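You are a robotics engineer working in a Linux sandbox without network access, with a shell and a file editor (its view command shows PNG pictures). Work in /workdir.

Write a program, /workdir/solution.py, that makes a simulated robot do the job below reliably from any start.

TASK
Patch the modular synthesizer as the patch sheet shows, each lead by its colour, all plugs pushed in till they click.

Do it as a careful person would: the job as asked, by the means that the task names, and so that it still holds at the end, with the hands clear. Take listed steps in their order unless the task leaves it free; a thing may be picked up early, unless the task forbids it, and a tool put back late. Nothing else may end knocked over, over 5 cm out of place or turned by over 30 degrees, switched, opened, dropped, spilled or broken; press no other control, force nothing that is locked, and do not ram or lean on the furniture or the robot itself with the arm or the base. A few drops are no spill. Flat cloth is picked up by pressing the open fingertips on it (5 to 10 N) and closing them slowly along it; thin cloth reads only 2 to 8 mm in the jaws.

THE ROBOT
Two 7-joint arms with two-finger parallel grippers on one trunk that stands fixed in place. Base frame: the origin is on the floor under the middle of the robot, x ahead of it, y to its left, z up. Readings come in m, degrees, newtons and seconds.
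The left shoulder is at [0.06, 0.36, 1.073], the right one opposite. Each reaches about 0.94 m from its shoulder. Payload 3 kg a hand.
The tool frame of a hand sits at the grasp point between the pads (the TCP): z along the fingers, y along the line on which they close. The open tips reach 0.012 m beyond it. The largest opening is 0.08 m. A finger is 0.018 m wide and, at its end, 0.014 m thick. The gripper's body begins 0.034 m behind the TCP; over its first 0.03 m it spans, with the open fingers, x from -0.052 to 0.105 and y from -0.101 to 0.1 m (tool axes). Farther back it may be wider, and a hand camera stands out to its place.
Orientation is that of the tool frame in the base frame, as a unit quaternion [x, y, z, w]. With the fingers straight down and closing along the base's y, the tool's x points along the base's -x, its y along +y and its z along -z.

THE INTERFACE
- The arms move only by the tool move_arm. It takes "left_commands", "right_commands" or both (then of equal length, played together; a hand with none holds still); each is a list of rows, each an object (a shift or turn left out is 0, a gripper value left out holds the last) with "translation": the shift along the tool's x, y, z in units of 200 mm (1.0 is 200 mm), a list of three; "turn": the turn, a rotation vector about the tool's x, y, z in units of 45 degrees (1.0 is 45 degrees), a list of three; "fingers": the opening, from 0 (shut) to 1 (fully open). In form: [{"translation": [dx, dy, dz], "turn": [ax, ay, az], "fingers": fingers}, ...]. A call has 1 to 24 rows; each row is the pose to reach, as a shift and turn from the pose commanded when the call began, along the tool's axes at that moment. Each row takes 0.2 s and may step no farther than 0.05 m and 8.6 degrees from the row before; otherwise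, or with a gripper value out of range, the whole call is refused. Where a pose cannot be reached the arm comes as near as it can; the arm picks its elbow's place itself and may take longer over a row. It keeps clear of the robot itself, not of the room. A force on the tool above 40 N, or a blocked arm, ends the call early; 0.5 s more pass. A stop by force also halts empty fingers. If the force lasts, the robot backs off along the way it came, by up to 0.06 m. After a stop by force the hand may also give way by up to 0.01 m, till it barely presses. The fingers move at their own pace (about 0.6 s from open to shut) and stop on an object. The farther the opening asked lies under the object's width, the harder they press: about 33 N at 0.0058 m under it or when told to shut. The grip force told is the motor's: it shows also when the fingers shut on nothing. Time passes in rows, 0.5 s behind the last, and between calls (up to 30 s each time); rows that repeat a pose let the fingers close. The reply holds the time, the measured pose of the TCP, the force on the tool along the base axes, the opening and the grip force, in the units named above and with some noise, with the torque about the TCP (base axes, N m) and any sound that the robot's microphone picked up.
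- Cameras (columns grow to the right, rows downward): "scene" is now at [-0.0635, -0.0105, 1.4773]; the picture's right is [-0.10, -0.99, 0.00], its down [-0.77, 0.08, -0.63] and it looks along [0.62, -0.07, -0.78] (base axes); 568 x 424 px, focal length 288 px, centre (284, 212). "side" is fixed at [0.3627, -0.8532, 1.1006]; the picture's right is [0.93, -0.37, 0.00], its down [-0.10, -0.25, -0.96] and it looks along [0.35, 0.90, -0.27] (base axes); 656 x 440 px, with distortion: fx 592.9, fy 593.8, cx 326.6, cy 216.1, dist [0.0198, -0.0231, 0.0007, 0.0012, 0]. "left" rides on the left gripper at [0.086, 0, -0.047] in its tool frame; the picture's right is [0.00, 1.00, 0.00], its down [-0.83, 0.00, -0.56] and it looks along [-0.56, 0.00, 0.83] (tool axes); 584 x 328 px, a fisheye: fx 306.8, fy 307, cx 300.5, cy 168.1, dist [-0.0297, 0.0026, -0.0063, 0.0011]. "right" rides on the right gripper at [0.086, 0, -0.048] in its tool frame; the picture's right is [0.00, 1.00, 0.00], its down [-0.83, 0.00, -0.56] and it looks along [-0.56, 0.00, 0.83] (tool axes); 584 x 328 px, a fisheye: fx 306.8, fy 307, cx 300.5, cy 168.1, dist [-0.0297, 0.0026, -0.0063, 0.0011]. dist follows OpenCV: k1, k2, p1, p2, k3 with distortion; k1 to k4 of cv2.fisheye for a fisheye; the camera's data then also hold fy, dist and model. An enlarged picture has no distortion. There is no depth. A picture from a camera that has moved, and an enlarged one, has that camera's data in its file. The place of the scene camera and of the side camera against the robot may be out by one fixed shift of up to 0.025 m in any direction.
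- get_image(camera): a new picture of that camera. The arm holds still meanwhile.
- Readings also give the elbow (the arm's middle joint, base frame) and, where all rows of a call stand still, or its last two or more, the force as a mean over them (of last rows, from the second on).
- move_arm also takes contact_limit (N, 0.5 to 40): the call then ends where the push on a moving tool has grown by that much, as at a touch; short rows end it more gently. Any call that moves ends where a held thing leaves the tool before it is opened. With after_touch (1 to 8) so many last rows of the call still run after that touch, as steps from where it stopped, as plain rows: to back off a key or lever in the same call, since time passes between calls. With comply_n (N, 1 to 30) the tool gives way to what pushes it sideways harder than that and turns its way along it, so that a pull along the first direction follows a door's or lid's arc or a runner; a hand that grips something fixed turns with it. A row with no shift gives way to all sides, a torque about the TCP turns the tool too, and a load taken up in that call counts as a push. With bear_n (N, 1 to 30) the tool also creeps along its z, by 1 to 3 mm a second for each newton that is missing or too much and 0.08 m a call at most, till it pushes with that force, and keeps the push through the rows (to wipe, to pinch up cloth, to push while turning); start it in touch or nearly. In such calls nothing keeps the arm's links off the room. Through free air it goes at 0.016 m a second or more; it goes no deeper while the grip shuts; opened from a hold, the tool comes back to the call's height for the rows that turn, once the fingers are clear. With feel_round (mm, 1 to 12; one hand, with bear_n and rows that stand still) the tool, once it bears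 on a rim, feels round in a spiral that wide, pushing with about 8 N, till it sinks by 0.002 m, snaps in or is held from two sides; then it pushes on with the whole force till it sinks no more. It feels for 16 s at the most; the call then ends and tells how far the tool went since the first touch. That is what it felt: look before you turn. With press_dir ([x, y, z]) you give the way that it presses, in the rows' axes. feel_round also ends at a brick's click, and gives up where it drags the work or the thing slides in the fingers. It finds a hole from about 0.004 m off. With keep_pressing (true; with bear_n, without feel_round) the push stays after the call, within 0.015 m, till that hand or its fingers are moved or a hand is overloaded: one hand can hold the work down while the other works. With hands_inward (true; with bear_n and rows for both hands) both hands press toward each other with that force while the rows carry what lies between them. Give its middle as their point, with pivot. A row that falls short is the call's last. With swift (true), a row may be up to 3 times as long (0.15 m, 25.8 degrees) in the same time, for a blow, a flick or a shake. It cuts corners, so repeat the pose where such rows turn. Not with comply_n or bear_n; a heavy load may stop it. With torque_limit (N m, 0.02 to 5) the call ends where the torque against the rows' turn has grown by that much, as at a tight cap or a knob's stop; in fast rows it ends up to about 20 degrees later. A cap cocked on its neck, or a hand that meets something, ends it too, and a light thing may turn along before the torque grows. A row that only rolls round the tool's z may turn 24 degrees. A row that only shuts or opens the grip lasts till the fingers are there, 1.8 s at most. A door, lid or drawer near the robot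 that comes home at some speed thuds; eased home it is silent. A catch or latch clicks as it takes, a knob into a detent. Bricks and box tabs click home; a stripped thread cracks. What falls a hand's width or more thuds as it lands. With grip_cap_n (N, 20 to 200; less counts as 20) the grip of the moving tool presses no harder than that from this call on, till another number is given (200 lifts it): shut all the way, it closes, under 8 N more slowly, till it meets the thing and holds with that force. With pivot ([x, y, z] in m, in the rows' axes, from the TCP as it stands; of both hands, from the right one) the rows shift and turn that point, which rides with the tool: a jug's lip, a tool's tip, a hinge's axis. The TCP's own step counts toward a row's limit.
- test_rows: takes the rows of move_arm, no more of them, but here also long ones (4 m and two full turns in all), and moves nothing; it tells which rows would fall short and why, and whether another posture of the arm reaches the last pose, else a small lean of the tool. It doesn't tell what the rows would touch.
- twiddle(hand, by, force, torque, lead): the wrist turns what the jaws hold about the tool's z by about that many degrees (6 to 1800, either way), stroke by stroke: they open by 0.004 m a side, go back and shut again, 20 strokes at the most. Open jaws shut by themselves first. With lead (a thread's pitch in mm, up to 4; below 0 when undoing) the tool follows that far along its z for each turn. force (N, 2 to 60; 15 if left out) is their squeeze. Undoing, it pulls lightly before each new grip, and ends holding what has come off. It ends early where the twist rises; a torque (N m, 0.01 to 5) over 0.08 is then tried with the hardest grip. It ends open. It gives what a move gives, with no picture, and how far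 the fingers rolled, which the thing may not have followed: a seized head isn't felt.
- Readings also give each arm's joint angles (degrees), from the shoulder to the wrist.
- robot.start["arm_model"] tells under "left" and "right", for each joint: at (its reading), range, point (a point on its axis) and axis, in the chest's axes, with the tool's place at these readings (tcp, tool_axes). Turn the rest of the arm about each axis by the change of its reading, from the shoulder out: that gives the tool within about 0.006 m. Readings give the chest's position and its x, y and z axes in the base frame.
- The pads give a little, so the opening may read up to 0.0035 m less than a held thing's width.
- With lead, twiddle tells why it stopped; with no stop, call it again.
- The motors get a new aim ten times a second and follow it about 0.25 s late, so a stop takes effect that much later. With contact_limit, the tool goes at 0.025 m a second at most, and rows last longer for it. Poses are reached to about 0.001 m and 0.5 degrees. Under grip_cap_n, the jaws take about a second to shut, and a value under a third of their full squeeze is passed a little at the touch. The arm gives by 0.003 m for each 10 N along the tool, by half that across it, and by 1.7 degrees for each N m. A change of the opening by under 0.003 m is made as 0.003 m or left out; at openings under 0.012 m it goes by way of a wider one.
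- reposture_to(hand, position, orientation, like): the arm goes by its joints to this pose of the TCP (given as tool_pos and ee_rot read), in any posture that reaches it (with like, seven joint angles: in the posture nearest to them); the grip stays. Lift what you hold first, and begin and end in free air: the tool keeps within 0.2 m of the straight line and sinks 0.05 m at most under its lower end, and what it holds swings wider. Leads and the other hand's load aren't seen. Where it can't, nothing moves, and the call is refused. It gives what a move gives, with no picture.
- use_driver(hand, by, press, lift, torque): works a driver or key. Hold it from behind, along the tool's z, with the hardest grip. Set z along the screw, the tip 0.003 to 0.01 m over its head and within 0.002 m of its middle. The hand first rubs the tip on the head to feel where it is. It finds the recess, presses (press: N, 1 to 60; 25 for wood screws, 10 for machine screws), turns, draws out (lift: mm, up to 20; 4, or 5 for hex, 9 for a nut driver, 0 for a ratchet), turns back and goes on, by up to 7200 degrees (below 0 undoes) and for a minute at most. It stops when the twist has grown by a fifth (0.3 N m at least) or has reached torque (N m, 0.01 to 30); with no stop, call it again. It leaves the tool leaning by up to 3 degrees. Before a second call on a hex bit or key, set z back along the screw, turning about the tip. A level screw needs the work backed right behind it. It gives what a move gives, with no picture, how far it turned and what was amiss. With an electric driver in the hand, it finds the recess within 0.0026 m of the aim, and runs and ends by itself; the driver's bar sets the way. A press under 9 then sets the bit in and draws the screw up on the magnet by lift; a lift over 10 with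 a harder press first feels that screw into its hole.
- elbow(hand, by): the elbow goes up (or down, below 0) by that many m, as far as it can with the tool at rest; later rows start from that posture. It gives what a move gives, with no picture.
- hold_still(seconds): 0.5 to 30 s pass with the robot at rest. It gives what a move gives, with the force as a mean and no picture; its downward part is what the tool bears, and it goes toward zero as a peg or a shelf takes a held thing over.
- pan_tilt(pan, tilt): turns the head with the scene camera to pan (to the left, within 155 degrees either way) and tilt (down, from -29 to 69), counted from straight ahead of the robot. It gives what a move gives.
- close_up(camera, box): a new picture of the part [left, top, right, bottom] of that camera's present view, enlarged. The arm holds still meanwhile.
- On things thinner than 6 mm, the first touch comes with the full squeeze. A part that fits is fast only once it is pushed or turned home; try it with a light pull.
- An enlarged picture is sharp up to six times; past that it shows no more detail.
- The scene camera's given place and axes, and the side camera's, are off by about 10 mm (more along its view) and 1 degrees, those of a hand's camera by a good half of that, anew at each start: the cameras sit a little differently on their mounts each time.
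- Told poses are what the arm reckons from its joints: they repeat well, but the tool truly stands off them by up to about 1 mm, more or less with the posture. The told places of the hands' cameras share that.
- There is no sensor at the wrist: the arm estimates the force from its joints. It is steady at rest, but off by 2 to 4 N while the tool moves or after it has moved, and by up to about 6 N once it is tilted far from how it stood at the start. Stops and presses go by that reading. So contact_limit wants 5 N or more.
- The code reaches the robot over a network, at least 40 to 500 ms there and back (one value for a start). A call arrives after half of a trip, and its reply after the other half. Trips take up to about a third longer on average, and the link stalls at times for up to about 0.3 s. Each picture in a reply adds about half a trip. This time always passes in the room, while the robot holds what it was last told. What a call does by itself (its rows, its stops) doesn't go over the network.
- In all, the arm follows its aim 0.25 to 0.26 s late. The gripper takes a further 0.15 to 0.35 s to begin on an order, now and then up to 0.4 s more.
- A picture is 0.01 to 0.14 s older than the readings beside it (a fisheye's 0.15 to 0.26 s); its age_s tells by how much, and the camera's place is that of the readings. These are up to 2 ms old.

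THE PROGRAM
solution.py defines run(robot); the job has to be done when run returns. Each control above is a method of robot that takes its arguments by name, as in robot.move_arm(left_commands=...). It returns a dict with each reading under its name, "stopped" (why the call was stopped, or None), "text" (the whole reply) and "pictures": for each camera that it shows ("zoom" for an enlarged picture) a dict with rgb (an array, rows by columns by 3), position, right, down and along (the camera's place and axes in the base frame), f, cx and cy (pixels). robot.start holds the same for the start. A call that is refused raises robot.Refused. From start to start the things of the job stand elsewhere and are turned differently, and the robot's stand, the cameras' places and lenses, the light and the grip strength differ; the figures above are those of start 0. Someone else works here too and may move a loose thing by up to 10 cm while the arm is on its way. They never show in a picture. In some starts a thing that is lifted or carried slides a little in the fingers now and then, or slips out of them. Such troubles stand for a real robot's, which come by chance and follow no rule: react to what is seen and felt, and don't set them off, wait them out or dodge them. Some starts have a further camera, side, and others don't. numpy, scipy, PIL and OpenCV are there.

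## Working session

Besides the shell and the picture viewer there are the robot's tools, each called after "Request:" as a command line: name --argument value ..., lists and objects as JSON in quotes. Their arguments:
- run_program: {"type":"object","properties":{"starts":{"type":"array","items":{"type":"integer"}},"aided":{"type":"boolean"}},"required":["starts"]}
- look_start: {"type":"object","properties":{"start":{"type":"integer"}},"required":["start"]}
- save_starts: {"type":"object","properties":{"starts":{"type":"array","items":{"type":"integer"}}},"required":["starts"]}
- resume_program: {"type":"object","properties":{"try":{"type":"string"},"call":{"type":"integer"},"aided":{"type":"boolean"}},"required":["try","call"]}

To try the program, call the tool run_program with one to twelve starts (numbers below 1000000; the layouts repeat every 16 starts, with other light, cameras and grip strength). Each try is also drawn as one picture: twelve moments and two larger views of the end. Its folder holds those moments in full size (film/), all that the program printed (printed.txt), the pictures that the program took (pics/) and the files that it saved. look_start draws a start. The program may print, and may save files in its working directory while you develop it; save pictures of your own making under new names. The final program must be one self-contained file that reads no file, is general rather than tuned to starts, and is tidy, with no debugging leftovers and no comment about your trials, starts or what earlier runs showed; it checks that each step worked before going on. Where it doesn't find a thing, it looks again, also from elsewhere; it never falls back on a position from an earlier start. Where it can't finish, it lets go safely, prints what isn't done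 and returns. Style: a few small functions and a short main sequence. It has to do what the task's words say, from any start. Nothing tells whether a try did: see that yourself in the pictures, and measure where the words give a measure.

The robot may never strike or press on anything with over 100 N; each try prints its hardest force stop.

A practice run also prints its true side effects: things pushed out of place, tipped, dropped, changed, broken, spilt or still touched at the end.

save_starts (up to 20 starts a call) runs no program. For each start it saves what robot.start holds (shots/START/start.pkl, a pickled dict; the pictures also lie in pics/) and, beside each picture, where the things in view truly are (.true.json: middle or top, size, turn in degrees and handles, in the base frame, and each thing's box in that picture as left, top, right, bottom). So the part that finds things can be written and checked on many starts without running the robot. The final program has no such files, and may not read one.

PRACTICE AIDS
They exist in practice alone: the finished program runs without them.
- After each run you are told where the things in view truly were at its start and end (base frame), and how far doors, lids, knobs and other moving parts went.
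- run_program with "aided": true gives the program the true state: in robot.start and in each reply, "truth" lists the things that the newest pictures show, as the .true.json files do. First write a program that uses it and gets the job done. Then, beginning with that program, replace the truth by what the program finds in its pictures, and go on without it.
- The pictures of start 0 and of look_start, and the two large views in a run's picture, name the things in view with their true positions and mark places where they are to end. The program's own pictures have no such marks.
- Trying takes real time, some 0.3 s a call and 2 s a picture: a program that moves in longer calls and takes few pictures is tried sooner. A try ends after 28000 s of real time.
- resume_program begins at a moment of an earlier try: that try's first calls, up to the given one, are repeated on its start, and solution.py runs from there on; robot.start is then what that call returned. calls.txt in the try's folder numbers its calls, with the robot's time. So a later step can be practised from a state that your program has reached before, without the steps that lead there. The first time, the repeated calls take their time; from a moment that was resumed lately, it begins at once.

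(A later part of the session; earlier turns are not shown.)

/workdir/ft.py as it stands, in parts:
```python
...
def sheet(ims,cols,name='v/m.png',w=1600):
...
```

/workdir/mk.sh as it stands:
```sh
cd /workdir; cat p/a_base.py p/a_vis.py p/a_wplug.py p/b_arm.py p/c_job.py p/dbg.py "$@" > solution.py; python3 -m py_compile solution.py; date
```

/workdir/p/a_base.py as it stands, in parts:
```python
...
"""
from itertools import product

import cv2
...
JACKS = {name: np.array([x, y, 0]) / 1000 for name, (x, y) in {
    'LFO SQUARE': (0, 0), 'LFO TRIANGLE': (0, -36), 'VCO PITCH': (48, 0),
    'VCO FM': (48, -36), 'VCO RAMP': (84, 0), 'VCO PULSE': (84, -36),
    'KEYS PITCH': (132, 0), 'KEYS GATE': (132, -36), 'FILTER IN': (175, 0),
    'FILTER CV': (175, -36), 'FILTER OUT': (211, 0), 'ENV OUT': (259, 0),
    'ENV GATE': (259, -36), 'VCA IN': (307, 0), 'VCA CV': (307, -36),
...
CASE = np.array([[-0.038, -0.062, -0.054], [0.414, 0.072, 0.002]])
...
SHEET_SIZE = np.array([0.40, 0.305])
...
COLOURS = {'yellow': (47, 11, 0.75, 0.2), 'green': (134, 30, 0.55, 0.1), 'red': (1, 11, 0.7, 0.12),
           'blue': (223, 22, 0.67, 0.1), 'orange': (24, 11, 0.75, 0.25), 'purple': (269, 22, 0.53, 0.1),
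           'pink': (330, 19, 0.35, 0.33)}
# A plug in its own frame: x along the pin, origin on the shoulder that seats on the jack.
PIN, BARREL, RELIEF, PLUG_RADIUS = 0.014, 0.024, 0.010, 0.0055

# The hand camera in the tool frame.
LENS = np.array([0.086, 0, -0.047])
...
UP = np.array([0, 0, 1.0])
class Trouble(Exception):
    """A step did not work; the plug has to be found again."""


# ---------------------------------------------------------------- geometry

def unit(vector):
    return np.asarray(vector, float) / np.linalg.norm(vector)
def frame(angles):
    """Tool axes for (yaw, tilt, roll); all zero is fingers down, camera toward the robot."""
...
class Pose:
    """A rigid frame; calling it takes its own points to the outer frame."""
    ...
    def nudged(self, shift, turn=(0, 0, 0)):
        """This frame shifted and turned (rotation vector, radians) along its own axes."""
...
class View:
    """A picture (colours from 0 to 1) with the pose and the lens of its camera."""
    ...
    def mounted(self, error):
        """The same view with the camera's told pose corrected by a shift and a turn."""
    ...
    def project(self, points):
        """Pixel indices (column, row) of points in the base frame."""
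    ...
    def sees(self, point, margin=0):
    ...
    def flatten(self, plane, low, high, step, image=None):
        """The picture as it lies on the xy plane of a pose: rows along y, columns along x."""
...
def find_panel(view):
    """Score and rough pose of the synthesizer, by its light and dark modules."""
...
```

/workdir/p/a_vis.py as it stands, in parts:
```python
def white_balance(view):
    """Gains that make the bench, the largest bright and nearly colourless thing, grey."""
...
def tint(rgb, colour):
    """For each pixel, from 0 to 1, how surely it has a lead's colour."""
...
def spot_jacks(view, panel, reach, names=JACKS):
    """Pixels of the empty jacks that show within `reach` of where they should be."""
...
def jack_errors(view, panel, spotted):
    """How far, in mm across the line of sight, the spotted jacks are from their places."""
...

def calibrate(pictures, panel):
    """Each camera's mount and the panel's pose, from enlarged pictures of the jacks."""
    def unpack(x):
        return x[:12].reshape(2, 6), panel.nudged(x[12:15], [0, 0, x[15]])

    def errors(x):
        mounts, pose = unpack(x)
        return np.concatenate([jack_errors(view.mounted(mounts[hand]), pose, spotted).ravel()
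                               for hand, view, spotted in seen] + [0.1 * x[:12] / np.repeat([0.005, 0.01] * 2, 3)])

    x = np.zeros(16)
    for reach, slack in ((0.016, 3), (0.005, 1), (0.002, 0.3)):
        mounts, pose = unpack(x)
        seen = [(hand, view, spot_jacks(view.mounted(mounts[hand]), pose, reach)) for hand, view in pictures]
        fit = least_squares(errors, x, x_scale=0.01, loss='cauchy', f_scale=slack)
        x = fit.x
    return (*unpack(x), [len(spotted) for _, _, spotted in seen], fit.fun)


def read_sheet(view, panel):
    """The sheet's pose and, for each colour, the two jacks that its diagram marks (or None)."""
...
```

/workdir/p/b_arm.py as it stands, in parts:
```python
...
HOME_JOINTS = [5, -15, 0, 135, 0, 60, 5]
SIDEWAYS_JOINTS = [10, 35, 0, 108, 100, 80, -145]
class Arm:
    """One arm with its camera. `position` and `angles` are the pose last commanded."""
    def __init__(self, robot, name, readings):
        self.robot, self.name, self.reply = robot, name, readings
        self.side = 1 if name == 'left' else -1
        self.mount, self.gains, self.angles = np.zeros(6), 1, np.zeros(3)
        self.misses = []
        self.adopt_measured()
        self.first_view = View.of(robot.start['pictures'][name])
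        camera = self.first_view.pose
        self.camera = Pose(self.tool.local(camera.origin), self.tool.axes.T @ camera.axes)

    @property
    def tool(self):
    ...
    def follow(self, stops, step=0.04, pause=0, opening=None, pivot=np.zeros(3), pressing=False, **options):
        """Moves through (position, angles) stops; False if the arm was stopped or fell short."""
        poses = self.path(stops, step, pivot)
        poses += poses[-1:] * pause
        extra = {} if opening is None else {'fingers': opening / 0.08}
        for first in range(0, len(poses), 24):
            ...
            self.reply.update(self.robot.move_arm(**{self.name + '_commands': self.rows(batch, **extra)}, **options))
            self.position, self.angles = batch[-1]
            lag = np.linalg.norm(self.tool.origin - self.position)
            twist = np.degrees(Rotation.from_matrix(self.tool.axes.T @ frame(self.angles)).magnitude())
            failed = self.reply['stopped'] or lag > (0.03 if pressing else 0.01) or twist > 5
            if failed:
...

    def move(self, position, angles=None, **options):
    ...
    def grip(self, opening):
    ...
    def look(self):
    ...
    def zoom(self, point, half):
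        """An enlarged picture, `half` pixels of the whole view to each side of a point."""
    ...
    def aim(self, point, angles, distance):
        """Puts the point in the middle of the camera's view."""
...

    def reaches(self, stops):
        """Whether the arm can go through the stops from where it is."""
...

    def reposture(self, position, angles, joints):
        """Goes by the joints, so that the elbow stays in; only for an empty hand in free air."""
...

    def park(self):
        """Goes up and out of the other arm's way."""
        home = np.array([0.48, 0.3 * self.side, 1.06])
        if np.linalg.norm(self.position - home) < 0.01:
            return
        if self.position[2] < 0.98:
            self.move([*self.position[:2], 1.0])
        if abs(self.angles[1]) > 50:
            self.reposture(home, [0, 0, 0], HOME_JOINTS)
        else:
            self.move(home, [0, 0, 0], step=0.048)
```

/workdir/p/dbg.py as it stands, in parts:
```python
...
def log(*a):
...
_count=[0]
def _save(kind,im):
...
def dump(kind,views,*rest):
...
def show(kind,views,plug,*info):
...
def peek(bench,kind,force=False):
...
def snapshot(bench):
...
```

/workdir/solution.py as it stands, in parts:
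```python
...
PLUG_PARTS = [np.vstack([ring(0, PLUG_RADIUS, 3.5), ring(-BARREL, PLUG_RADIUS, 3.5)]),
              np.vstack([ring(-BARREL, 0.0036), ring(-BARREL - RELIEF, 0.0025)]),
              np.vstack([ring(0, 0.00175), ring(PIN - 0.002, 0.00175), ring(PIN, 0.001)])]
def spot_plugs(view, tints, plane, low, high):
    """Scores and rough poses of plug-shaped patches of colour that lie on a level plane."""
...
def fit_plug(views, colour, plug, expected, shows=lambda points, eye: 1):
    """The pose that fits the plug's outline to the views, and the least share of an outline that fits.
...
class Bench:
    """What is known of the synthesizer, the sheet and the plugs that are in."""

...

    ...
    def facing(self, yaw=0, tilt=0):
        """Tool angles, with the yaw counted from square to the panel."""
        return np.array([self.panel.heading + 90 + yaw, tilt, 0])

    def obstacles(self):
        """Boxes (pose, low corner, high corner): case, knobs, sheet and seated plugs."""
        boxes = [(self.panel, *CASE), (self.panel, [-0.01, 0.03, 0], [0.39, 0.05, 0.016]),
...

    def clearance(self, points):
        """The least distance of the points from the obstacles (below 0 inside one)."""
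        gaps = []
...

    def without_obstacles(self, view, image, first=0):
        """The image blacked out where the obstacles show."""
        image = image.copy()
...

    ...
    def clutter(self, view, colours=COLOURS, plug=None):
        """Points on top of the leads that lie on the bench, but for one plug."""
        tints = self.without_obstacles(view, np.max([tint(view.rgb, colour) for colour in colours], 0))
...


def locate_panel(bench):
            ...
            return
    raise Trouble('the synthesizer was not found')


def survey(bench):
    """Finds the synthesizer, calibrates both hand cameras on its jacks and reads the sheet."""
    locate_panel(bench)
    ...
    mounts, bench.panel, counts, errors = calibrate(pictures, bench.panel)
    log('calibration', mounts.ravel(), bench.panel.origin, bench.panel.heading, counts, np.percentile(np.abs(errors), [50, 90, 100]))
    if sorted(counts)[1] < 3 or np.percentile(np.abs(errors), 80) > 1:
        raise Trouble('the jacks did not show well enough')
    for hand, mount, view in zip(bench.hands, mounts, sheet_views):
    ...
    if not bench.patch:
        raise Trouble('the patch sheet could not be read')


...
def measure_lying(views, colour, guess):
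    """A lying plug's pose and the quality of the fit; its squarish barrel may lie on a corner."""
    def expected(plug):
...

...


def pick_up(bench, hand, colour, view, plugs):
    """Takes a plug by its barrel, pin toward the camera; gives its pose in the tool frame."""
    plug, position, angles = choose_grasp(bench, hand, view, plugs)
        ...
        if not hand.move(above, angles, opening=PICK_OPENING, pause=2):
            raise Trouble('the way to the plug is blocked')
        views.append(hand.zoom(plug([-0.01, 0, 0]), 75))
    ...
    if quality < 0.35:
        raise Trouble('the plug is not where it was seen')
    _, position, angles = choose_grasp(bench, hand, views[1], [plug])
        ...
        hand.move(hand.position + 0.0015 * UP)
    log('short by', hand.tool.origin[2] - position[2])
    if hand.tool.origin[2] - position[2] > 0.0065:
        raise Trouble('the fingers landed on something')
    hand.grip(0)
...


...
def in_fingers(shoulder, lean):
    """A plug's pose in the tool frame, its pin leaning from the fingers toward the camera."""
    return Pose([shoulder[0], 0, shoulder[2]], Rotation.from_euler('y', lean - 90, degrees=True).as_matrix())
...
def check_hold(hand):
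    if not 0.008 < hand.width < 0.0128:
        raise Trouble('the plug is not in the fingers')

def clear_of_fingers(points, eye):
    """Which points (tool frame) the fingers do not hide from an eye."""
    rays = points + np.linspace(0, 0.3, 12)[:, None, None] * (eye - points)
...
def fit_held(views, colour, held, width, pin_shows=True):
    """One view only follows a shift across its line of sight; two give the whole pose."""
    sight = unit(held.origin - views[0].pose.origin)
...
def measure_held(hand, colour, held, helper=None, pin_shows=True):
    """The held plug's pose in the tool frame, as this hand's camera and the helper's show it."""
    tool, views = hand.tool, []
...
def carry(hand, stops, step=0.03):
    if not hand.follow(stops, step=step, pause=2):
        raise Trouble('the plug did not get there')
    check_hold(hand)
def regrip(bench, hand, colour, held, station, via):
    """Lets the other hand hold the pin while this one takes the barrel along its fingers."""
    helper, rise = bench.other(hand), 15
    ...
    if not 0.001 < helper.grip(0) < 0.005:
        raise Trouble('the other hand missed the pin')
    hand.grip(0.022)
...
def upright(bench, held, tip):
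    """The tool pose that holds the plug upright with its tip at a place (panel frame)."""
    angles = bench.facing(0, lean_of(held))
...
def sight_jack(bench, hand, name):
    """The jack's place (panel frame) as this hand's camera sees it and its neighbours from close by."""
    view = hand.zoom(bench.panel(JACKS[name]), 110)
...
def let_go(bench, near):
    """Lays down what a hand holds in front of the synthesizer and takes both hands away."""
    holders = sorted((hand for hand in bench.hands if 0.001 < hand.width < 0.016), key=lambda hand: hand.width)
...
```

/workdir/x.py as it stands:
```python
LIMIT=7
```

```bash
cd /workdir && cp -r p p_015 && python3 - <<'EOF'
import re
def sub(f,a,b,n=1):
    s=open(f).read(); assert s.count(a)>=1,(f,a); open(f,'w').write(s.replace(a,b) if n==0 else s.replace(a,b,n))
# ---- vision
sub('p/a_vis.py','''def calibrate(pictures, panel):
    """Each camera's mount and the panel's pose, from enlarged pictures of the jacks."""
''','''def calibrate(pictures, panel, names=JACKS, leeway=1):
    """Each camera's mount and the panel's pose, from enlarged pictures of the jacks.

    With little leeway the mounts and the panel's height stay as they are.
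    """
    spread = leeway * np.r_[np.repeat([0.05, 0.1] * 2, 3), np.inf, np.inf, 0.1, np.inf]

''')
sub('p/a_vis.py','''for hand, view, spotted in seen] + [0.1 * x[:12] / np.repeat([0.005, 0.01] * 2, 3)])''','''for hand, view, spotted in seen] + [x / spread])''')
sub('p/a_vis.py','''spot_jacks(view.mounted(mounts[hand]), pose, reach)) for''','''spot_jacks(view.mounted(mounts[hand]), pose, reach, names)) for''')
open('p/a_vis.py','a').write('''

def standing_height(view, jack, colour):
    """How far above its seat the plug in a jack shows, or None if no plug of the colour shows there."""
    toward, step = unit((view.pose.origin - jack) * [1, 1, 0]), 0.0004
    face = Pose(jack + PLUG_RADIUS * toward, np.c_[np.cross(UP, toward), UP, toward])
    coloured = view.flatten(face, [-0.003, -0.002], [0.003, 0.04], step, tint(view.rgb, colour)).mean(1) > 0.6
    for row in range(35):
        if coloured[row:row + 8].all() and coloured[row:row + 55].mean() > 0.6:
            return row * step - 0.002
    return None
''')
# ---- arm
sub('p/b_arm.py','''        self.misses = []
''','''        self.misses, self.clicked = [], False
''')
sub('p/b_arm.py','''self.tool.axes.T @ camera.axes)
''','''self.tool.axes.T @ camera.axes)
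        self.lens = self.camera.origin
''')
sub('p/b_arm.py','''            self.position, self.angles = batch[-1]
''','''            self.position, self.angles = batch[-1]
            self.clicked |= 'snap' in self.reply['text']
''')
sub('p/b_arm.py','''    def reaches(self, stops):''','''    def stretch(self, position, angles):
        """How far the wrist would be from the shoulder; the arm is straight at 0.72."""
        fingers = frame(angles)[:, 2]
        arm = position - 0.21 * fingers - self.shoulder
        return np.hypot(arm @ fingers, np.linalg.norm(np.cross(arm, fingers)) - 0.088)

    def reaches(self, stops):''')
sub('p/b_arm.py','''        self.side = 1 if name == 'left' else -1
''','''        self.side = 1 if name == 'left' else -1
        self.shoulder = np.array([0.06, 0.36 * self.side, 1.073])
        self.home = np.array([0.48, 0.3 * self.side, 1.06])
''')
s=open('p/b_arm.py').read()
s=s[:s.index('    def park(self):')]+'''    def park(self):
        """Goes up and out of the other arm's way."""
        if np.linalg.norm(self.position - self.home) < 0.01:
            return
        if self.position[2] < 0.98:
            self.move([*self.position[:2], 1.0])
        if abs(self.angles[1]) > 50:
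            self.reposture(self.home, [0, 0, 0], HOME_JOINTS)
        else:
            self.move(self.home, [0, 0, 0], step=0.048)

    def withdraw(self, stops):
        """Goes gently with an empty hand; where a lead hangs on it, goes back and twists out of it."""
        start = self.position
        for turn in (50, -50, 80, -80):
            if self.follow(stops, contact_limit=9) or not self.reply['stopped']:
                return
            back = start + 0.06 * UP
            self.follow([(back, self.angles + [turn * self.side, 0, 0]), (back, self.angles)], opening=0.08)
        raise Trouble('a lead hangs on the hand')
'''
open('p/b_arm.py','w').write(s)
EOF
cat > p/c_job.py <<'EOF'


# ---------------------------------------------------------------- the bench

def box_points(low, high, spacing=0.012):
    axes = [np.linspace(a, b, int(np.ceil((b - a) / spacing)) + 1) for a, b in zip(low, high)]
    return np.stack(np.meshgrid(*axes), -1).reshape(-1, 3)


# Points that fill the hand, in the tool frame: fingers, palm, wrist, a box on its back, camera.
FINGERS = box_points([-0.009, -0.025, -0.035], [0.009, 0.025, 0.012])
HAND = np.vstack([box_points([-0.016, -0.1, -0.05], [0.016, 0.1, -0.036]),
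                  box_points([-0.028, -0.103, -0.1], [0.028, 0.103, -0.055]),
                  box_points([-0.05, -0.05, -0.25], [0.05, 0.05, -0.11], 0.03),
                  box_points([-0.052, -0.016, -0.064], [-0.034, 0.016, -0.034]),
                  box_points([0.076, -0.014, -0.074], [0.108, 0.014, -0.04])])


class Bench:
    """What is known of the synthesizer, the sheet and the plugs that are in."""

    def __init__(self, robot):
        readings = dict(robot.start)
        self.hands = [Arm(robot, name, readings) for name in ('left', 'right')]
        self.panel = self.sheet = self.patch = None
        self.seated, self.litter = {}, np.zeros((0, 3))

    @property
    def level(self):
        return self.panel.origin[2] + CASE[0, 2]

    @property
    def free_jacks(self):
        return [name for name in JACKS if name not in self.seated]

    @property
    def ahead(self):
        """The place along the panel that lies straight ahead of the robot."""
        return self.panel.local([0.62, 0, 0])[0]

    def other(self, hand):
        return self.hands[hand is self.hands[0]]

    def nearer(self, x):
        """The hand on whose side a place along the panel lies."""
        return self.hands[int(x > self.ahead)]

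    def facing(self, yaw=0, tilt=0):
        """Tool angles, with the yaw counted from square to the panel."""
        return np.array([self.panel.heading + 90 + yaw, tilt, 0])

    def obstacles(self):
        """Boxes (pose, low corner, high corner): case, knobs, sheet and seated plugs."""
        boxes = [(self.panel, *CASE), (self.panel, [-0.01, 0.03, 0], [0.39, 0.05, 0.016]),
                 (self.sheet, [-0.005, 0, -0.03], [*(SHEET_SIZE + 0.005), 0.005])]
        return boxes + [(self.panel, JACKS[name] - [0.007, 0.007, 0], JACKS[name] + [0.007, 0.007, 0.045])
                        for name in self.seated]

    def clearance(self, points):
        """The least distance of the points from the obstacles (below 0 inside one)."""
        gaps = []
        for pose, low, high in self.obstacles():
            local = pose.local(points)
            beyond = np.maximum(low - local, local - high)
            gaps.append((np.linalg.norm(np.maximum(beyond, 0), axis=1) + np.minimum(beyond.max(1), 0)).min())
        return min(gaps)

    def without_obstacles(self, view, image, first=0):
        """The image blacked out where the obstacles show."""
        image = image.copy()
        for pose, low, high in self.obstacles()[first:]:
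            pixels = view.project(pose(box_points(low, high, 0.05)))
            cv2.fillConvexPoly(image, cv2.convexHull(np.int32(np.clip(pixels, -3000, 3000))), 0)
        return image

    def loose_plugs(self, view, colour):
        """Scores and rough poses of the plugs of a colour that lie on the bench, best first."""
        return spot_plugs(view, self.without_obstacles(view, tint(view.rgb, colour)),
                          self.panel.nudged([0, 0, CASE[0, 2] + PLUG_RADIUS]), [-0.5, -0.3], [0.88, 0.22])

    def clutter(self, view, colours=COLOURS, plug=None):
        """Points on top of the leads that lie on the bench, but for one plug."""
        tints = self.without_obstacles(view, np.max([tint(view.rgb, colour) for colour in colours], 0))
        if plug:
            half = PLUG_RADIUS + 0.014 * np.linalg.norm(view.pose.origin - plug.origin)
            own = view.project(plug(box_points([-0.04, -half, -0.006], [0.004, half, 0.006])))
            cv2.fillConvexPoly(tints, cv2.convexHull(np.int32(own)), 0)
        plane, low, step = self.panel.nudged([0, 0, CASE[0, 2] + 0.004]), np.array([-0.5, -0.3]), 0.0015
        mask = np.uint8(view.flatten(plane, low, [0.88, 0.22], step, tints) > 0.5)
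        thick = cv2.morphologyEx(mask, cv2.MORPH_OPEN, np.ones((5, 5)))
        rows, columns = np.nonzero(mask)
        return plane(np.c_[low + step * np.c_[columns, rows], 0.007 * thick[rows, columns]])

    def free_spot(self, places):
        """Of some places along the panel, the earliest with little lying in front of it."""
        points = self.panel.local(self.litter)
        weights = np.where(points[:, 2] > CASE[0, 2] + 0.008, 4, 1)
        costs = [weights @ np.exp(-np.sum(((points[:, :2] - [x, -0.155]) / [0.032, 0.04]) ** 2, 1))
                 + 250 * max(0, abs(x - self.ahead) - 0.2) + 2 * rank for rank, x in enumerate(places)]
        return places[np.argmin(costs)]


def locate_panel(bench):
    """Looks from more and more places until the synthesizer shows; gives its rough pose."""
    for ahead, aside in ((0.55, 0.2), (0.48, 0.3), (0.6, 0.16)):
        found = []
        for hand in bench.hands:
            hand.move([ahead, aside * hand.side, 1.06], [0, 10, 0], opening=0, pause=1)
            hand.gains = hand.gains * white_balance(hand.look())
            found.append(find_panel(hand.look()))
        score, panel = max(found, key=lambda item: item[0])
        if score > 0.6:
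            return panel
    raise Trouble('the synthesizer was not found')


def survey(bench):
    """Finds the synthesizer, calibrates both hand cameras on its jacks and reads the sheet."""
    bench.panel = locate_panel(bench)
    pictures, sheet_views = [], []
    for index, hand in enumerate(bench.hands):
        bench.other(hand).park()
        hand.mount, x = np.zeros(6), np.clip(bench.ahead - 0.11 * hand.side, 0.05, 0.33)
        hand.move(bench.panel([(x + 0.19) / 2, -0.15, 0.2]), bench.facing(0, 35), pause=1)
        sheet_views.append(hand.look())
        middle = bench.panel([x, -0.018, 0])
        for yaw, tilt, distance in ((0, 28, 0.16), (-35, 5, 0.2), (20, 0, 0.17), (70, 25, 0.17)):
            if hand.aim(middle, bench.facing(yaw * hand.side, tilt), distance):
                pictures.append((index, hand.zoom(middle, 125)))
    mounts, bench.panel, counts, errors = calibrate(pictures, bench.panel)
    log('calibration', mounts.ravel(), bench.panel.origin, bench.panel.heading, counts, np.percentile(np.abs(errors), [50, 90, 100]))
    if len(counts) < 6 or sorted(counts)[1] < 3 or np.percentile(np.abs(errors), 85) > 0.6:
        raise Trouble('the jacks did not show well enough')
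    for hand, mount, view in zip(bench.hands, mounts, sheet_views):
        hand.mount = mount
        if not bench.patch:
            bench.sheet, bench.patch = read_sheet(view.mounted(mount), bench.panel)
    if not bench.patch:
        raise Trouble('the patch sheet could not be read')


def apart(panel, other):
    ends = [[0, 0, 0], [0.38, 0, 0]]
    return np.linalg.norm((panel(ends) - other(ends))[:, :2], axis=1).max()


def track_panel(bench):
    """Measures the synthesizer's pose anew, as it may have been moved."""
    rough, pictures = locate_panel(bench), []
    if apart(rough, bench.panel) > 0.012:
        bench.panel = Pose([*rough.origin[:2], bench.panel.origin[2]], rough.axes)
    for index, hand in enumerate(bench.hands):
        bench.other(hand).park()
        middle = bench.panel([0.19 - 0.13 * hand.side, -0.018, 0])
        if hand.aim(middle, bench.facing(0, 10), 0.24):
            pictures.append((index, hand.zoom(middle, 120)))
    _, panel, counts, errors = calibrate(pictures, bench.panel, bench.free_jacks, leeway=0.002)
    log('note tracked', round(apart(panel, bench.panel), 4), counts, np.abs(errors).max().round(2))
    if sum(counts) > 2 and np.percentile(np.abs(errors), 90) < 1.5 and apart(panel, bench.panel) > 0.002:
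        bench.panel = panel


# ---------------------------------------------------------------- a plug in the fingers

def in_fingers(shoulder, lean):
    """A plug's pose in the tool frame, its pin leaning from the fingers toward the camera."""
    return Pose([shoulder[0], 0, shoulder[2]], Rotation.from_euler('y', lean - 90, degrees=True).as_matrix())


def lean_of(held):
    return np.degrees(np.arctan2(held.axes[0, 0], held.axes[2, 0]))


# The grip for plugging in: the lean lets the cable out past the palm.
PLUGGING_GRIP = in_fingers([0.0096, 0, 0.0193], 25)


def upright(bench, held, tip, yaw=0):
    """The tool pose that holds the plug upright with its tip at a place (panel frame)."""
    angles = bench.facing(yaw, lean_of(held))
    return bench.panel(tip) - frame(angles) @ held([PIN, 0, 0]), angles


def check_hold(hand):
    if not 0.008 < hand.width < 0.0128:
        raise Trouble('the plug is not in the fingers')


def carry(hand, stops, step=0.03, **options):
    if not hand.follow(stops, step=step, pause=2, **options):
        raise Trouble('the plug did not get there')
    check_hold(hand)


def clear_of_fingers(points, eye):
    """Which points (tool frame) the fingers do not hide from an eye."""
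    rays = points + np.linspace(0, 0.3, 12)[:, None, None] * (eye - points)
    return ~np.any((np.abs(rays[..., 0]) < 0.01) & (np.abs(rays[..., 1]) < 0.021) & (rays[..., 2] < 0.013), 0)


def fit_held(views, colour, held, width, pin_shows=True):
    """One view only follows a shift across its line of sight; two give the whole pose."""
    sight = unit(held.origin - views[0].pose.origin)
    leeway = 1 if len(views) == 1 else 6

    def expected(plug):
        shift = plug.origin - held.origin
        thickness = np.ptp(plug(PLUG_PARTS[0][:24])[:, 1])
        return np.r_[shift / 0.004, shift @ sight / 0.0005 / leeway, plug([-0.014, 0, 0])[1] / 0.001, plug.axes[1, 0] / 0.03,
                     (lean_of(plug) - lean_of(held)) / 1.5 / leeway, (thickness - 0.0007 - width) / 0.0003]

    def shows(points, eye):
        return clear_of_fingers(points, eye) & (pin_shows | (np.linalg.norm(held.local(points)[:, 1:], axis=1) > 0.003))

    rolls = (0, -0.45, 0.45) if len(views) > 1 else (0,)
    fits = [fit_plug(views, colour, held.nudged([0, 0, 0], [roll, 0, 0]), expected, shows) for roll in rolls]
    return max(fits, key=lambda fit: fit[1])


def measure_held(hand, colour, held, helper=None, pin_shows=True):
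    """The held plug's pose in the tool frame, as this hand's camera and the helper's show it."""
    tool, views = hand.tool, []
    for looker, half in ((hand, 50), (helper, 40))[:2 if helper else 1]:
        view = looker.zoom(tool(held([0.002, 0, 0])), half)
        views.append(View(view.rgb, Pose(tool.local(view.pose.origin), tool.axes.T @ view.pose.axes), view.data))
    if not helper:  # the camera's told place in the tool frame varies with the posture
        held = Pose(held.origin + np.clip(views[0].pose.origin - hand.lens, -0.0015, 0.0015), held.axes)
    hand.lens = views[0].pose.origin
    plug, quality = fit_held(views, colour, held, hand.width, pin_shows)
    dump('held', views, colour, held, hand.width, plug)
    show('held', views, plug, quality, plug.origin * 1000, lean_of(plug), plug([PIN, 0, 0]) * 1000, hand.width, plug.out * 1000)
    return plug


# ---------------------------------------------------------------- picking up

def strain(hand, position, angles):
    """A cost that grows as the arm nears its full stretch."""
    stretch = hand.stretch(position, angles)
    return 60 * max(0, stretch - 0.6) + 40 * (stretch > 0.695)


def jack_strain(bench, hand, name):
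    return strain(hand, *upright(bench, PLUGGING_GRIP, JACKS[name] + [0, 0.03, 0]))


def grasps(bench, hand, plug, clutter):
    """Costs and poses (position, angles) in which the hand can take a lying plug."""
    pitch = np.degrees(np.arcsin(plug.axes[2, 0]))
    yaw = (plug.heading * hand.side - 180 + 215) % 360 - 215
    clutter = clutter[np.linalg.norm(clutter - plug.origin, axis=1) < 0.05]
    found = []
    for (tilt, tilt_cost), roll, skew, along in product(((-15, 0), (-28, 1), (-2, 1.5), (-40, 3), (10, 4)), (0, -9, 9, -17, 17),
                                                        (0, -12, 12, -24, 24), (0.0125, 0.017, 0.008)):
        angles = np.array([(yaw + skew) * hand.side, tilt - np.clip(pitch, -15, 15), roll])
        axes, middle = frame(angles), plug([-along, 0, 0])
        position = middle - axes @ [0, 0, 0.0065]
        position[2] = max(bench.level + 0.001, middle[2] - PLUG_RADIUS) - (FINGERS * [1, 0.85, 1] @ axes.T)[:, 2].min()
        if hand.stretch(position, angles) > 0.705:
            continue
        under = Pose(position, axes).local(clutter)
        under = under[(np.abs(under[:, 0]) < 0.0105) & (np.abs(under[:, 1]) < 0.026)]
        lift = max(0, 0.0125 - np.sort(np.r_[under[:, 2], [1] * 4])[3])
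        position = position - lift * axes[:, 2]
        body, shallow = Pose(position, axes)(HAND), max(0, (middle - position) @ axes[:, 2] - 0.009)
        room = min(bench.clearance(body), body[:, 2].min() - bench.level,
                   bench.clearance(Pose(position + 0.008 * UP, axes)(FINGERS)) + 0.003)
        cost = (tilt_cost + (roll / 7) ** 2 + (skew / 10) ** 2 + abs(along - 0.0125) * 400 + max(0, 0.012 - room) * 400
                + max(0, yaw + skew - 105) / 6 + max(0, -40 - yaw - skew) / 20 + min(strain(hand, position, angles), 8)
                + lift * 500 + shallow * 1000 + 20 * (shallow > 0.004))
        if room > 0.003:
            found.append((cost, position, angles))
    return sorted(found, key=lambda item: item[0])


def choose_grasp(bench, hands, view, plugs, name):
    """The cheapest way (hand, plug, position, angles) to take one of the plugs for a jack."""
    options = []
    for rank, plug in enumerate(plugs):
        clutter = bench.clutter(view, plug=plug)
        options += [(cost + 0.5 * rank + jack_strain(bench, hand, name), hand, plug, position, angles)
                    for hand in hands for cost, position, angles in grasps(bench, hand, plug, clutter)[:10]]
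    for cost, hand, plug, position, angles in sorted(options, key=lambda item: item[0]):
        if hand.reaches([(position + 0.12 * UP, angles), (position, angles)]):
            log('grasp', round(cost, 1), hand.name, position, angles.round())
            return hand, plug, position, angles
    raise OutOfReach('there is no way to take the plug')


def search(bench, colour, near):
    """Looks from above, first near a place along the panel; yields views and the loose plugs in them."""
    side = bench.nearer(near).side
    for x, y in ((near, -0.16), (bench.ahead - 0.33 * side, -0.1), (bench.ahead + 0.33 * side, -0.1), (bench.ahead, -0.2)):
        hand = bench.nearer(x)
        bench.other(hand).park()
        hand.move(bench.panel([x, y, 0.22]), bench.facing(0, 3), opening=0, pause=1)
        view = hand.look()
        score, seen = find_panel(view)
        if score > 0.6 and apart(seen, bench.panel) > 0.018:
            track_panel(bench)
        dump('search', [view], colour, bench.panel, bench.sheet, dict(bench.seated))
        plugs = bench.loose_plugs(view, colour)
        log('search', colour, [(round(float(s), 2), bench.panel.local(p.origin).round(3).tolist(), round(p.heading)) for s, p in plugs[:4]])
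        if plugs and plugs[0][0] > 0.72:
            bench.litter = bench.clutter(view, set(COLOURS) - {colour})
            yield view, [plug for score, plug in plugs[:2] if score > max(0.72, plugs[0][0] - 0.15)]


def measure_lying(views, colour, guess):
    """A lying plug's pose and the quality of the fit; its squarish barrel may lie on a corner."""
    def expected(plug):
        return [(plug([-0.012, 0, 0])[2] - guess([-0.012, 0, 0])[2]) / 0.006, plug.axes[2, 0] / 0.15, plug.axes[2, 1]]

    fits = [fit_plug(views, colour, guess.nudged([0, 0, 0], [roll, 0, 0]), expected) for roll in (0, 0.6)]
    return max(fits, key=lambda fit: fit[1])


def look_closely(bench, hand, colour, plug, position, angles):
    """The plug's pose from two views on the way down to it, and the last view."""
    views = []
    for height, aside in ((0.13, 0.04), (0.07, 0)):
        above = position + height * UP + aside * frame(angles)[:, 1] * np.sign(frame(angles)[:, 1] @ (hand.shoulder - position))
        if not hand.move(above, angles, opening=0.02, pause=2):
            raise OutOfReach('the way to the plug is blocked')
        views.append(hand.zoom(plug([-0.01, 0, 0]), 75))
        if len(views) == 1:
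            plug = next((seen for _, seen in bench.loose_plugs(views[0], colour)
                         if np.linalg.norm(seen.origin - plug.origin) < 0.03), plug)
        plug, quality = measure_lying(views, colour, plug)
        show('pick', views[-1:], plug, quality, bench.panel.local(plug.origin), plug.heading, plug.axes[2])
    dump('pick', views, colour, bench.panel, bench.sheet, dict(bench.seated), plug)
    if quality < 0.35:
        raise OutOfReach('the plug is not where it was seen')
    return plug, views[1]


def take(bench, hand, plug, position, angles):
    """Takes a plug by its barrel, pin toward the camera; gives its pose in the tool frame."""
    hand.follow([(position + 0.07 * UP, angles), (position + 0.014 * UP, angles)], step=0.03, pause=1)
    if not hand.move(position, step=0.004, contact_limit=8):
        hand.move(hand.position + 0.0015 * UP)
    log('short by', hand.tool.origin[2] - position[2])
    if hand.tool.origin[2] - position[2] > 0.0065:
        raise Trouble('the fingers landed on something')
    hand.grip(0)
    check_hold(hand)
    pin = hand.tool.axes.T @ plug.axes[:, 0]
    return in_fingers(hand.tool.local(plug.origin), np.degrees(np.arctan2(pin[0], pin[2])))


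def pick_up(bench, colour, name, near):
    """Finds and takes a loose plug of the colour for a jack; gives the hand and the plug's pose in it."""
    for view, plugs in search(bench, colour, near):
        hand = None
        try:
            hand, plug, position, angles = choose_grasp(bench, bench.hands, view, plugs, name)
            bench.other(hand).park()
            plug, view = look_closely(bench, hand, colour, plug, position, angles)
            return hand, take(bench, *choose_grasp(bench, [hand], view, [plug], name))
        except OutOfReach as trouble:
            log('note', trouble)
            if hand:
                hand.park()
    raise OutOfReach(f'no loose {colour} plug can be taken')


# ---------------------------------------------------------------- regripping

def regrip(bench, hand, colour, held, station):
    """Lets the other hand hold the pin while this one takes the barrel along its fingers."""
    helper, rise = bench.other(hand), 15
    angles = bench.facing(90 * hand.side, lean_of(held) - 90 - rise)
    carry(hand, [(station - frame(angles) @ held.origin, angles)])
    peek(bench, 'station')
    sideways = bench.facing(90 * hand.side, 90)
    inward = frame(sideways)[:, 2]
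    vantage = station - 0.12 * inward + bench.panel.axes @ [0, -0.1, 0.035]
    waiting = np.r_[vantage[:2], max(vantage[2], bench.level + 0.25)]
    helper.reposture(waiting, sideways, SIDEWAYS_JOINTS)
    helper.move(vantage, opening=0.022, pause=1)
    held = measure_held(hand, colour, held, helper)
    helper.move(station - 0.06 * inward, pause=1)
    plug = Pose(hand.tool(held.origin), hand.tool.axes @ held.axes)
    helper.move(plug([0.009, 0, 0]) - 0.007 * inward, step=0.02)
    if not 0.001 < helper.grip(0) < 0.005:
        raise Trouble('the other hand missed the pin')
    hand.grip(0.022)
    angles = hand.angles + [0, lean_of(PLUGGING_GRIP) - lean_of(held), 0]
    hand.move(plug.origin - frame(angles) @ PLUGGING_GRIP.origin, angles, pivot=np.array([0, 0, 0.006]), pause=1)
    hand.grip(0)
    peek(bench, 'regrip')
    check_hold(hand)
    helper.grip(0.022)
    helper.follow([(station - 0.06 * inward, None), (vantage, None)], pause=2)
    plug = Pose(hand.tool.local(plug.origin), hand.tool.axes.T @ plug.axes)
    held = measure_held(hand, colour, plug, helper)
    helper.park()
    carry(hand, [(hand.position - 0.02 * frame(hand.angles)[:, 2], bench.facing(60 * hand.side, -10))], 0.02)
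    return held


def bring_first(bench, hand, colour, held, jack):
    """Brings a lead's first plug over its jack, the other laid in front; gives the grip and the side it lies on."""
    offsets = np.outer([0.06, 0.075, 0.045, 0.09, 0.105], [1, -1]).ravel()
    spot = bench.free_spot(jack[0] + offsets * np.sign(bench.ahead - jack[0]))
    side = np.sign(spot - jack[0])
    log('spot', spot - jack[0])
    carry(hand, [(hand.position + 0.15 * UP, None), (bench.panel([bench.panel.local(hand.position)[0], -0.17, 0.28]), None)])
    held = regrip(bench, hand, colour, held, bench.panel([np.clip(jack[0], bench.ahead - 0.1, bench.ahead + 0.1), -0.19, 0.28]))
    spot += 0.35 * (spot - jack[0])
    tips = [[spot, -0.25, 0.27], [spot, -0.25, 0.19], jack + [0.02 * side, -0.06, 0.1], jack + [0, 0, 0.04]]
    carry(hand, [upright(bench, held, tip, yaw * side) for tip, yaw in zip(tips, (0, 0, -25, -25))], 0.02)
    return held, -25 * side


def bring_second(bench, hand, colour, held, jack, anchor):
    """Brings a lead's second plug over its jack, the slack laid behind."""
    aside = np.clip(0.3 * (bench.ahead - anchor[0]) * hand.side - 0.015, 0.03, 0.07) * hand.side
    carry(hand, [(hand.position + 0.1 * UP, None)])
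    held = regrip(bench, hand, colour, held, bench.panel([anchor[0] + aside, -0.15, 0.12]))
    tips = [[0, -0.05, 0.12], [0, 0.05, 0.12], [0, 0.045, 0.05], [0, 0, 0.04]]
    carry(hand, [upright(bench, held, jack + tip) for tip in tips], 0.02)
    return held, 0


# ---------------------------------------------------------------- plugging in

def sight_jack(bench, hand, name):
    """The jack's place (panel frame) as this hand's camera sees it and its neighbours from close by."""
    view = hand.zoom(bench.panel(JACKS[name]), 110)
    spotted = spot_jacks(view, bench.panel, 0.004, bench.free_jacks)
    shift = least_squares(lambda x: np.r_[jack_errors(view, bench.panel.nudged(x), spotted).ravel(), x / [0.01, 0.01, 0.003]],
                          np.zeros(3), x_scale=0.001, loss='cauchy', f_scale=0.2).x
    log('jack', name, name in spotted, len(spotted), shift * 1000)
    return JACKS[name] + shift


def sweep(bench, hand, held, jack, yaw, way):
    """Draws the pin across the jack to push a cable off it."""
    def stop(distance, height):
        for share in (1, 0.8, 0.6, 0.4):
            position, angles = upright(bench, held, jack + [*np.multiply(way, distance * share), height], yaw)
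            if bench.clearance(Pose(position, frame(angles))(FINGERS * [1, 0.8, 1])) > 0:
                break
        return position, angles

    carry(hand, [stop(-0.018, 0.05), stop(-0.018, 0.012)], 0.02)
    carry(hand, [stop(-0.018, 0.001), stop(0.006, 0.001), stop(0.009, -0.0005), stop(0.018, -0.0005),
                 stop(0.012, 0.006), stop(0, 0.006)], 0.004)
    peek(bench, 'swept', True)


def find_hole(bench, hand, colour, held, jack, yaw):
    """Pokes round the jack till the pin sinks; gives the grip and the tool's place for the tip at the hole's mouth."""
    bias = np.median(hand.misses, 0) if hand.misses else np.zeros(3)
    for across, back in ((0, 0), (0, -1.5), (0, 1.5), (0, -3), (1.3, -0.7), (-1.3, -0.7), (1.3, 0.9), (-1.3, 0.9), (0, 3)):
        held = measure_held(hand, colour, held)
        turned = Pose.level(jack, yaw)
        mouth, angles = upright(bench, held, turned(bias + np.array([across, back, 0]) / 1000), yaw)
        hand.move(mouth + 0.003 * UP, angles, step=0.02, pause=1)
        for push, least in ((0.005, 0.0012), (0.009, 0.0042)):
            hand.move(mouth - push * UP, step=0.003, pressing=True)
            tip = turned.local(bench.panel.local(hand.tool(held([PIN, 0, 0]))))
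            log('poke', across, back, tip * 1000, hand.force)
            if -tip[2] < least:
                break
        else:
            hand.misses.append(tip * [1, 1, 0])
            return held, np.r_[hand.tool.origin[:2], mouth[2]]
        hand.move(mouth + 0.012 * UP, pause=1)
        check_hold(hand)
    return held, None


def push_home(bench, hand, colour, held, jack, mouth):
    """Pushes till the plug clicks and shows seated; between pushes it may align itself in the hole."""
    slant = -0.15 * unit((mouth - hand.shoulder) * [1, 1, 0]) - UP  # the arm gives up and outward
    hand.clicked = False
    for beyond in (0.012, 0.014, 0.017):
        hand.follow([(mouth - 0.01 * UP, None), (mouth - 0.01 * UP + beyond * slant, None)], step=0.003, pressing=True)
        log('push', hand.clicked, bench.panel.axes.T @ (hand.tool.origin - mouth) * 1000, hand.force)
        hand.move(hand.tool.origin - 0.0005 * UP, pressing=True, pause=1)
        shoulder = hand.tool(measure_held(hand, colour, held, pin_shows=False).origin)
        gap = (bench.panel.local(shoulder) - jack)[2]
        log('gap', round(gap * 1000, 1), hand.force)
        if hand.clicked and gap < 0.0015:
            break
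        hand.grip(0.016)
        hand.move(hand.position + np.clip(shoulder - hand.tool(held.origin), 0, 0.008)[2] * UP)
        hand.grip(0)
        check_hold(hand)
        mouth = np.r_[hand.tool.origin[:2], mouth[2]]
    return hand.clicked


def release(bench, hand):
    hand.grip(0.018)
    hand.withdraw([(hand.position - 0.04 * frame(hand.angles)[:, 2], None),
                   (hand.position + bench.panel.axes @ [0, -0.04, 0.11], None)])


def insert(bench, hand, colour, held, name, yaw):
    """Seats the plug that hovers over the jack; where a cable lies in the way, sweeps it off."""
    aside = np.sign(yaw) or hand.side
    for way, turn in ((None, yaw), ((0, 1), 1.5 * yaw), ((aside, 0), -30 * aside), ((0, -1), 30 * aside)):
        if not hand.move(*upright(bench, held, JACKS[name] + [0, 0, 0.04], turn), step=0.02, pause=2):
            continue
        jack = sight_jack(bench, hand, name)
        if way:
            log('note sweep', way, turn)
            held = measure_held(hand, colour, held)
            sweep(bench, hand, held, jack, turn, way)
        held, mouth = find_hole(bench, hand, colour, held, jack, turn)
        if mouth is not None and push_home(bench, hand, colour, held, jack, mouth):
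            bench.seated[name] = colour
            return release(bench, hand)
        carry(hand, [(hand.position + 0.03 * UP, None)], 0.005)
        if mouth is None and way:
            break
    raise Trouble('the plug did not go in')


# ---------------------------------------------------------------- checking and recovering

def inspect(bench, wanted):
    """For jacks (name: colour), the least height at which the plug shows from up to three sides, or inf."""
    heights = dict.fromkeys(wanted, np.inf)
    for yaw, name in product((0, 35, -35), sorted(wanted, key=lambda name: JACKS[name][0])):
        if heights[name] < SEATED:
            continue
        hand, point = bench.nearer(JACKS[name][0]), bench.panel(JACKS[name] + [0.02, 0, 0.008])
        bench.other(hand).park()
        if hand.position[2] < bench.level + 0.15 or np.linalg.norm(hand.position - point) > 0.25:
            hand.move(point + bench.panel.axes @ [0, -0.1, 0.18], bench.facing(0, 20), opening=0)
        if hand.aim(point, bench.facing(yaw, 20), 0.23):
            view = hand.zoom(point, 80)
            found = {other: standing_height(view, bench.panel(JACKS[other]), wanted[other])
                     for other in wanted if view.sees(bench.panel(JACKS[other]), 40)}
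            dump('inspect', [view], bench.panel, dict(wanted)); _save('inspect', view.rgb)
            log('inspect', _count[0], name, yaw, {k: v and round(v * 1000, 1) for k, v in found.items()})
            heights.update({other: min(height, heights[other]) for other, height in found.items() if height is not None})
    return heights


def take_standing(bench, name, height):
    """Grips the plug that stands in a jack; gives the hand."""
    hand = bench.nearer(JACKS[name][0])
    position, angles = upright(bench, PLUGGING_GRIP, JACKS[name] + [0, 0, height - PIN])
    bench.other(hand).park()
    hand.move(position + bench.panel.axes @ [0, -0.04, 0.13], angles, opening=0.021)
    if not hand.follow([(position - 0.04 * frame(angles)[:, 2], None), (position, None)], step=0.02, contact_limit=9):
        raise Trouble('the fingers landed on something')
    hand.grip(0)
    check_hold(hand)
    return hand


def press_again(bench, colour, name, height):
    """Pushes home a plug that stands in its jack."""
    hand = take_standing(bench, name, height)
    push_home(bench, hand, colour, PLUGGING_GRIP, JACKS[name], hand.tool.origin + (PIN - height) * UP)
    release(bench, hand)


def unplug(bench, name):
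    """Pulls a seated plug out again; gives the hand and the plug's pose in it."""
    hand = take_standing(bench, name, 0)
    colour = bench.seated.pop(name)
    hand.move(hand.position + 0.035 * UP, step=0.003, pressing=True)
    log('note unplug', hand.force, hand.width)
    check_hold(hand)
    return hand, measure_held(hand, colour, PLUGGING_GRIP)


def let_go(bench, near):
    """Lays down what a hand holds in front of the synthesizer and takes both hands away."""
    holders = sorted((hand for hand in bench.hands if 0.001 < hand.width < 0.016), key=lambda hand: hand.width)[-1:]
    for hand in sorted(bench.hands, key=lambda hand: hand in holders):
        if hand in holders and hand.position[2] > bench.level + 0.03:
            spot = bench.panel([bench.free_spot(near + np.array([0, 0.03, -0.03, 0.06, -0.06])), -0.16, CASE[0, 2] + 0.03])
            hand.follow([(hand.position + 0.04 * UP, None), (spot + 0.15 * UP, bench.facing(0, -15)), (spot, None)],
                        step=0.02, contact_limit=12)
            hand.grip(0.06)
        if np.linalg.norm(hand.position - hand.home) > 0.01:
            hand.grip(max(hand.width, 0.021))
            back = hand.position - 0.06 * frame(hand.angles)[:, 2]
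            if abs(hand.angles[1]) > 50:
                hand.withdraw([(back, None)])
            else:
                hand.withdraw([(back, None), (np.r_[back[:2], max(back[2], 1.0)], None), (hand.home, [0, 0, 0])])
            hand.park()


def review(bench, wanted):
    """Looks at the jacks (name: colour), pushes home what stands too high and notes what is seated."""
    for name, height in inspect(bench, wanted).items():
        bench.seated.pop(name, None)
        if SEATED <= height < np.inf:
            log('note high', name, height)
            press_again(bench, wanted[name], name, height)
            height = inspect(bench, {name: wanted[name]})[name]
        if height < np.inf:
            bench.seated[name] = wanted[name]


def plug_in(bench, colour, afresh):
    """Plugs in one more end of a lead; `afresh` pulls out the end that is in, to lay the other anew."""
    first, second = sorted(bench.patch[colour], key=lambda name: (name not in bench.seated, -abs(JACKS[name][0] - 0.17)))
    anchored = first in bench.seated and not afresh
    name = second if anchored else first
    log('=====', colour, name, int(afresh), bench.hands[0].robot.hold_still(seconds=0.5)['time']); keep(bench)
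    if first in bench.seated and afresh:
        hand, held = unplug(bench, first)
    else:
        hand, held = pick_up(bench, colour, name, JACKS[first][0] if anchored else 0.19 + 0.22 * np.sign(JACKS[first][0] - 0.2))
    if jack_strain(bench, hand, name) > 20:
        carry(hand, [(hand.position + 0.1 * UP, None)])
        raise Trouble('the lead has to go over to the other hand')
    if anchored:
        held, yaw = bring_second(bench, hand, colour, held, JACKS[name], JACKS[first])
    else:
        held, yaw = bring_first(bench, hand, colour, held, JACKS[name])
    insert(bench, hand, colour, held, name, yaw)


def patch_lead(bench, colour, refused):
    """Plugs in both ends of a lead; after a trouble, lets go, looks at what is in and tries again."""
    ends, troubles, afresh = bench.patch[colour], 0, False
    while troubles < 5 and not all(name in bench.seated for name in ends):
        try:
            plug_in(bench, colour, afresh)
            afresh = False
        except (Trouble, refused) as trouble:
            log('TROUBLE', trouble)
            peek(bench, 'trouble', True)
            troubles, afresh = troubles + 1, isinstance(trouble, OutOfReach)
            anchors = [JACKS[name][0] for name in ends if name in bench.seated]
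            with suppress(Trouble, refused):
                let_go(bench, np.clip(bench.ahead, anchors[0] - 0.04, anchors[0] + 0.04) if anchors else bench.ahead)
                track_panel(bench)
                review(bench, dict.fromkeys(ends, colour))


def run(robot):
    bench = start(robot)
    order = sorted(bench.patch, key=lambda colour: (-sum(JACKS[name][1] for name in bench.patch[colour]),
                                                    abs(JACKS[bench.patch[colour][0]][0] - JACKS[bench.patch[colour][1]][0])))
    wanted = {name: colour for colour in order[:LIMIT] for name in bench.patch[colour]}
    for _ in range(2):
        for colour in order[:LIMIT]:
            patch_lead(bench, colour, robot.Refused)
        snapshot(bench)
        log('===== review all 0 0')
        with suppress(Trouble, robot.Refused):
            review(bench, wanted)
        if len(bench.seated) == len(wanted):
            break
    for hand in bench.hands:
        hand.park()
    snapshot(bench)
    print('seated', len(bench.seated))
EOF
python3 - <<'EOF'
def sub(f,a,b):
    s=open(f).read(); assert a in s,(f,a); open(f,'w').write(s.replace(a,b,1))
sub('/workdir/p/a_base.py','from itertools import product\n','from contextlib import suppress\nfrom itertools import product\n')
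sub('/workdir/p/a_base.py','''    """A step did not work; the plug has to be found again."""
''','''    """A step did not work; the plug has to be found again."""


class OutOfReach(Trouble):
    """A plug does not show, or lies where no hand can take it."""
''')
sub('/workdir/p/a_base.py','0.014, 0.024, 0.010, 0.0055\n','0.014, 0.024, 0.010, 0.0055\nSEATED = 0.002  # a plug that has not clicked stands higher than this\n')
open('/workdir/p/dbg.py','a').write('''RESUME=None
def keep(bench):
    P=lambda p:(p.origin.tolist(),p.axes.tolist())
    log('state',repr(dict(panel=P(bench.panel),sheet=P(bench.sheet),patch=bench.patch,seated=bench.seated,
        hands=[(h.mount.tolist(),np.ravel(h.gains).tolist(),[m.tolist() for m in h.misses]) for h in bench.hands])))
def start(robot):
    if not RESUME:
        bench=Bench(robot); survey(bench); return bench
    pics={n:robot.get_image(camera=n)['pictures'][n] for n in ('left','right','scene')}
    robot.start.update(robot.hold_still(seconds=0.5)); robot.start['pictures']=pics
    bench=Bench(robot); bench.panel=Pose(*RESUME['panel']); bench.sheet=Pose(*RESUME['sheet']); bench.patch=RESUME['patch']; bench.seated=RESUME['seated']
    for h,(m,g,mi) in zip(bench.hands,RESUME['hands']):
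        h.mount=np.array(m); h.gains=np.array(g); h.misses=[np.array(x) for x in mi]
    return bench
''')
EOF
cat > rs.py <<'EOF'
import sys,re
# rs.py RUN 'pink MAIN IN' [nth] : writes r.py with the state at that attempt; prints the call number
L=open(f'runs/{sys.argv[1]}/log.txt').read().split('\n')
i=[k for k,l in enumerate(L) if l.startswith('===== '+sys.argv[2])][int(sys.argv[3]) if len(sys.argv)>3 else 0]
t=float(L[i].split()[-1]); open('r.py','w').write('RESUME='+L[i+1][6:]+'\n')
print(L[i], 'call', [l for l in open(f'runs/{sys.argv[1]}/calls.txt') if 'hold_still' in l and abs(float(l.split()[1])-t)<0.3])
EOF
echo 'LIMIT=7' > x.py; sh mk.sh x.py; python3 -m pyflakes solution.py 2>/dev/null | head
```

```text
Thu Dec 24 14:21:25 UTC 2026
```

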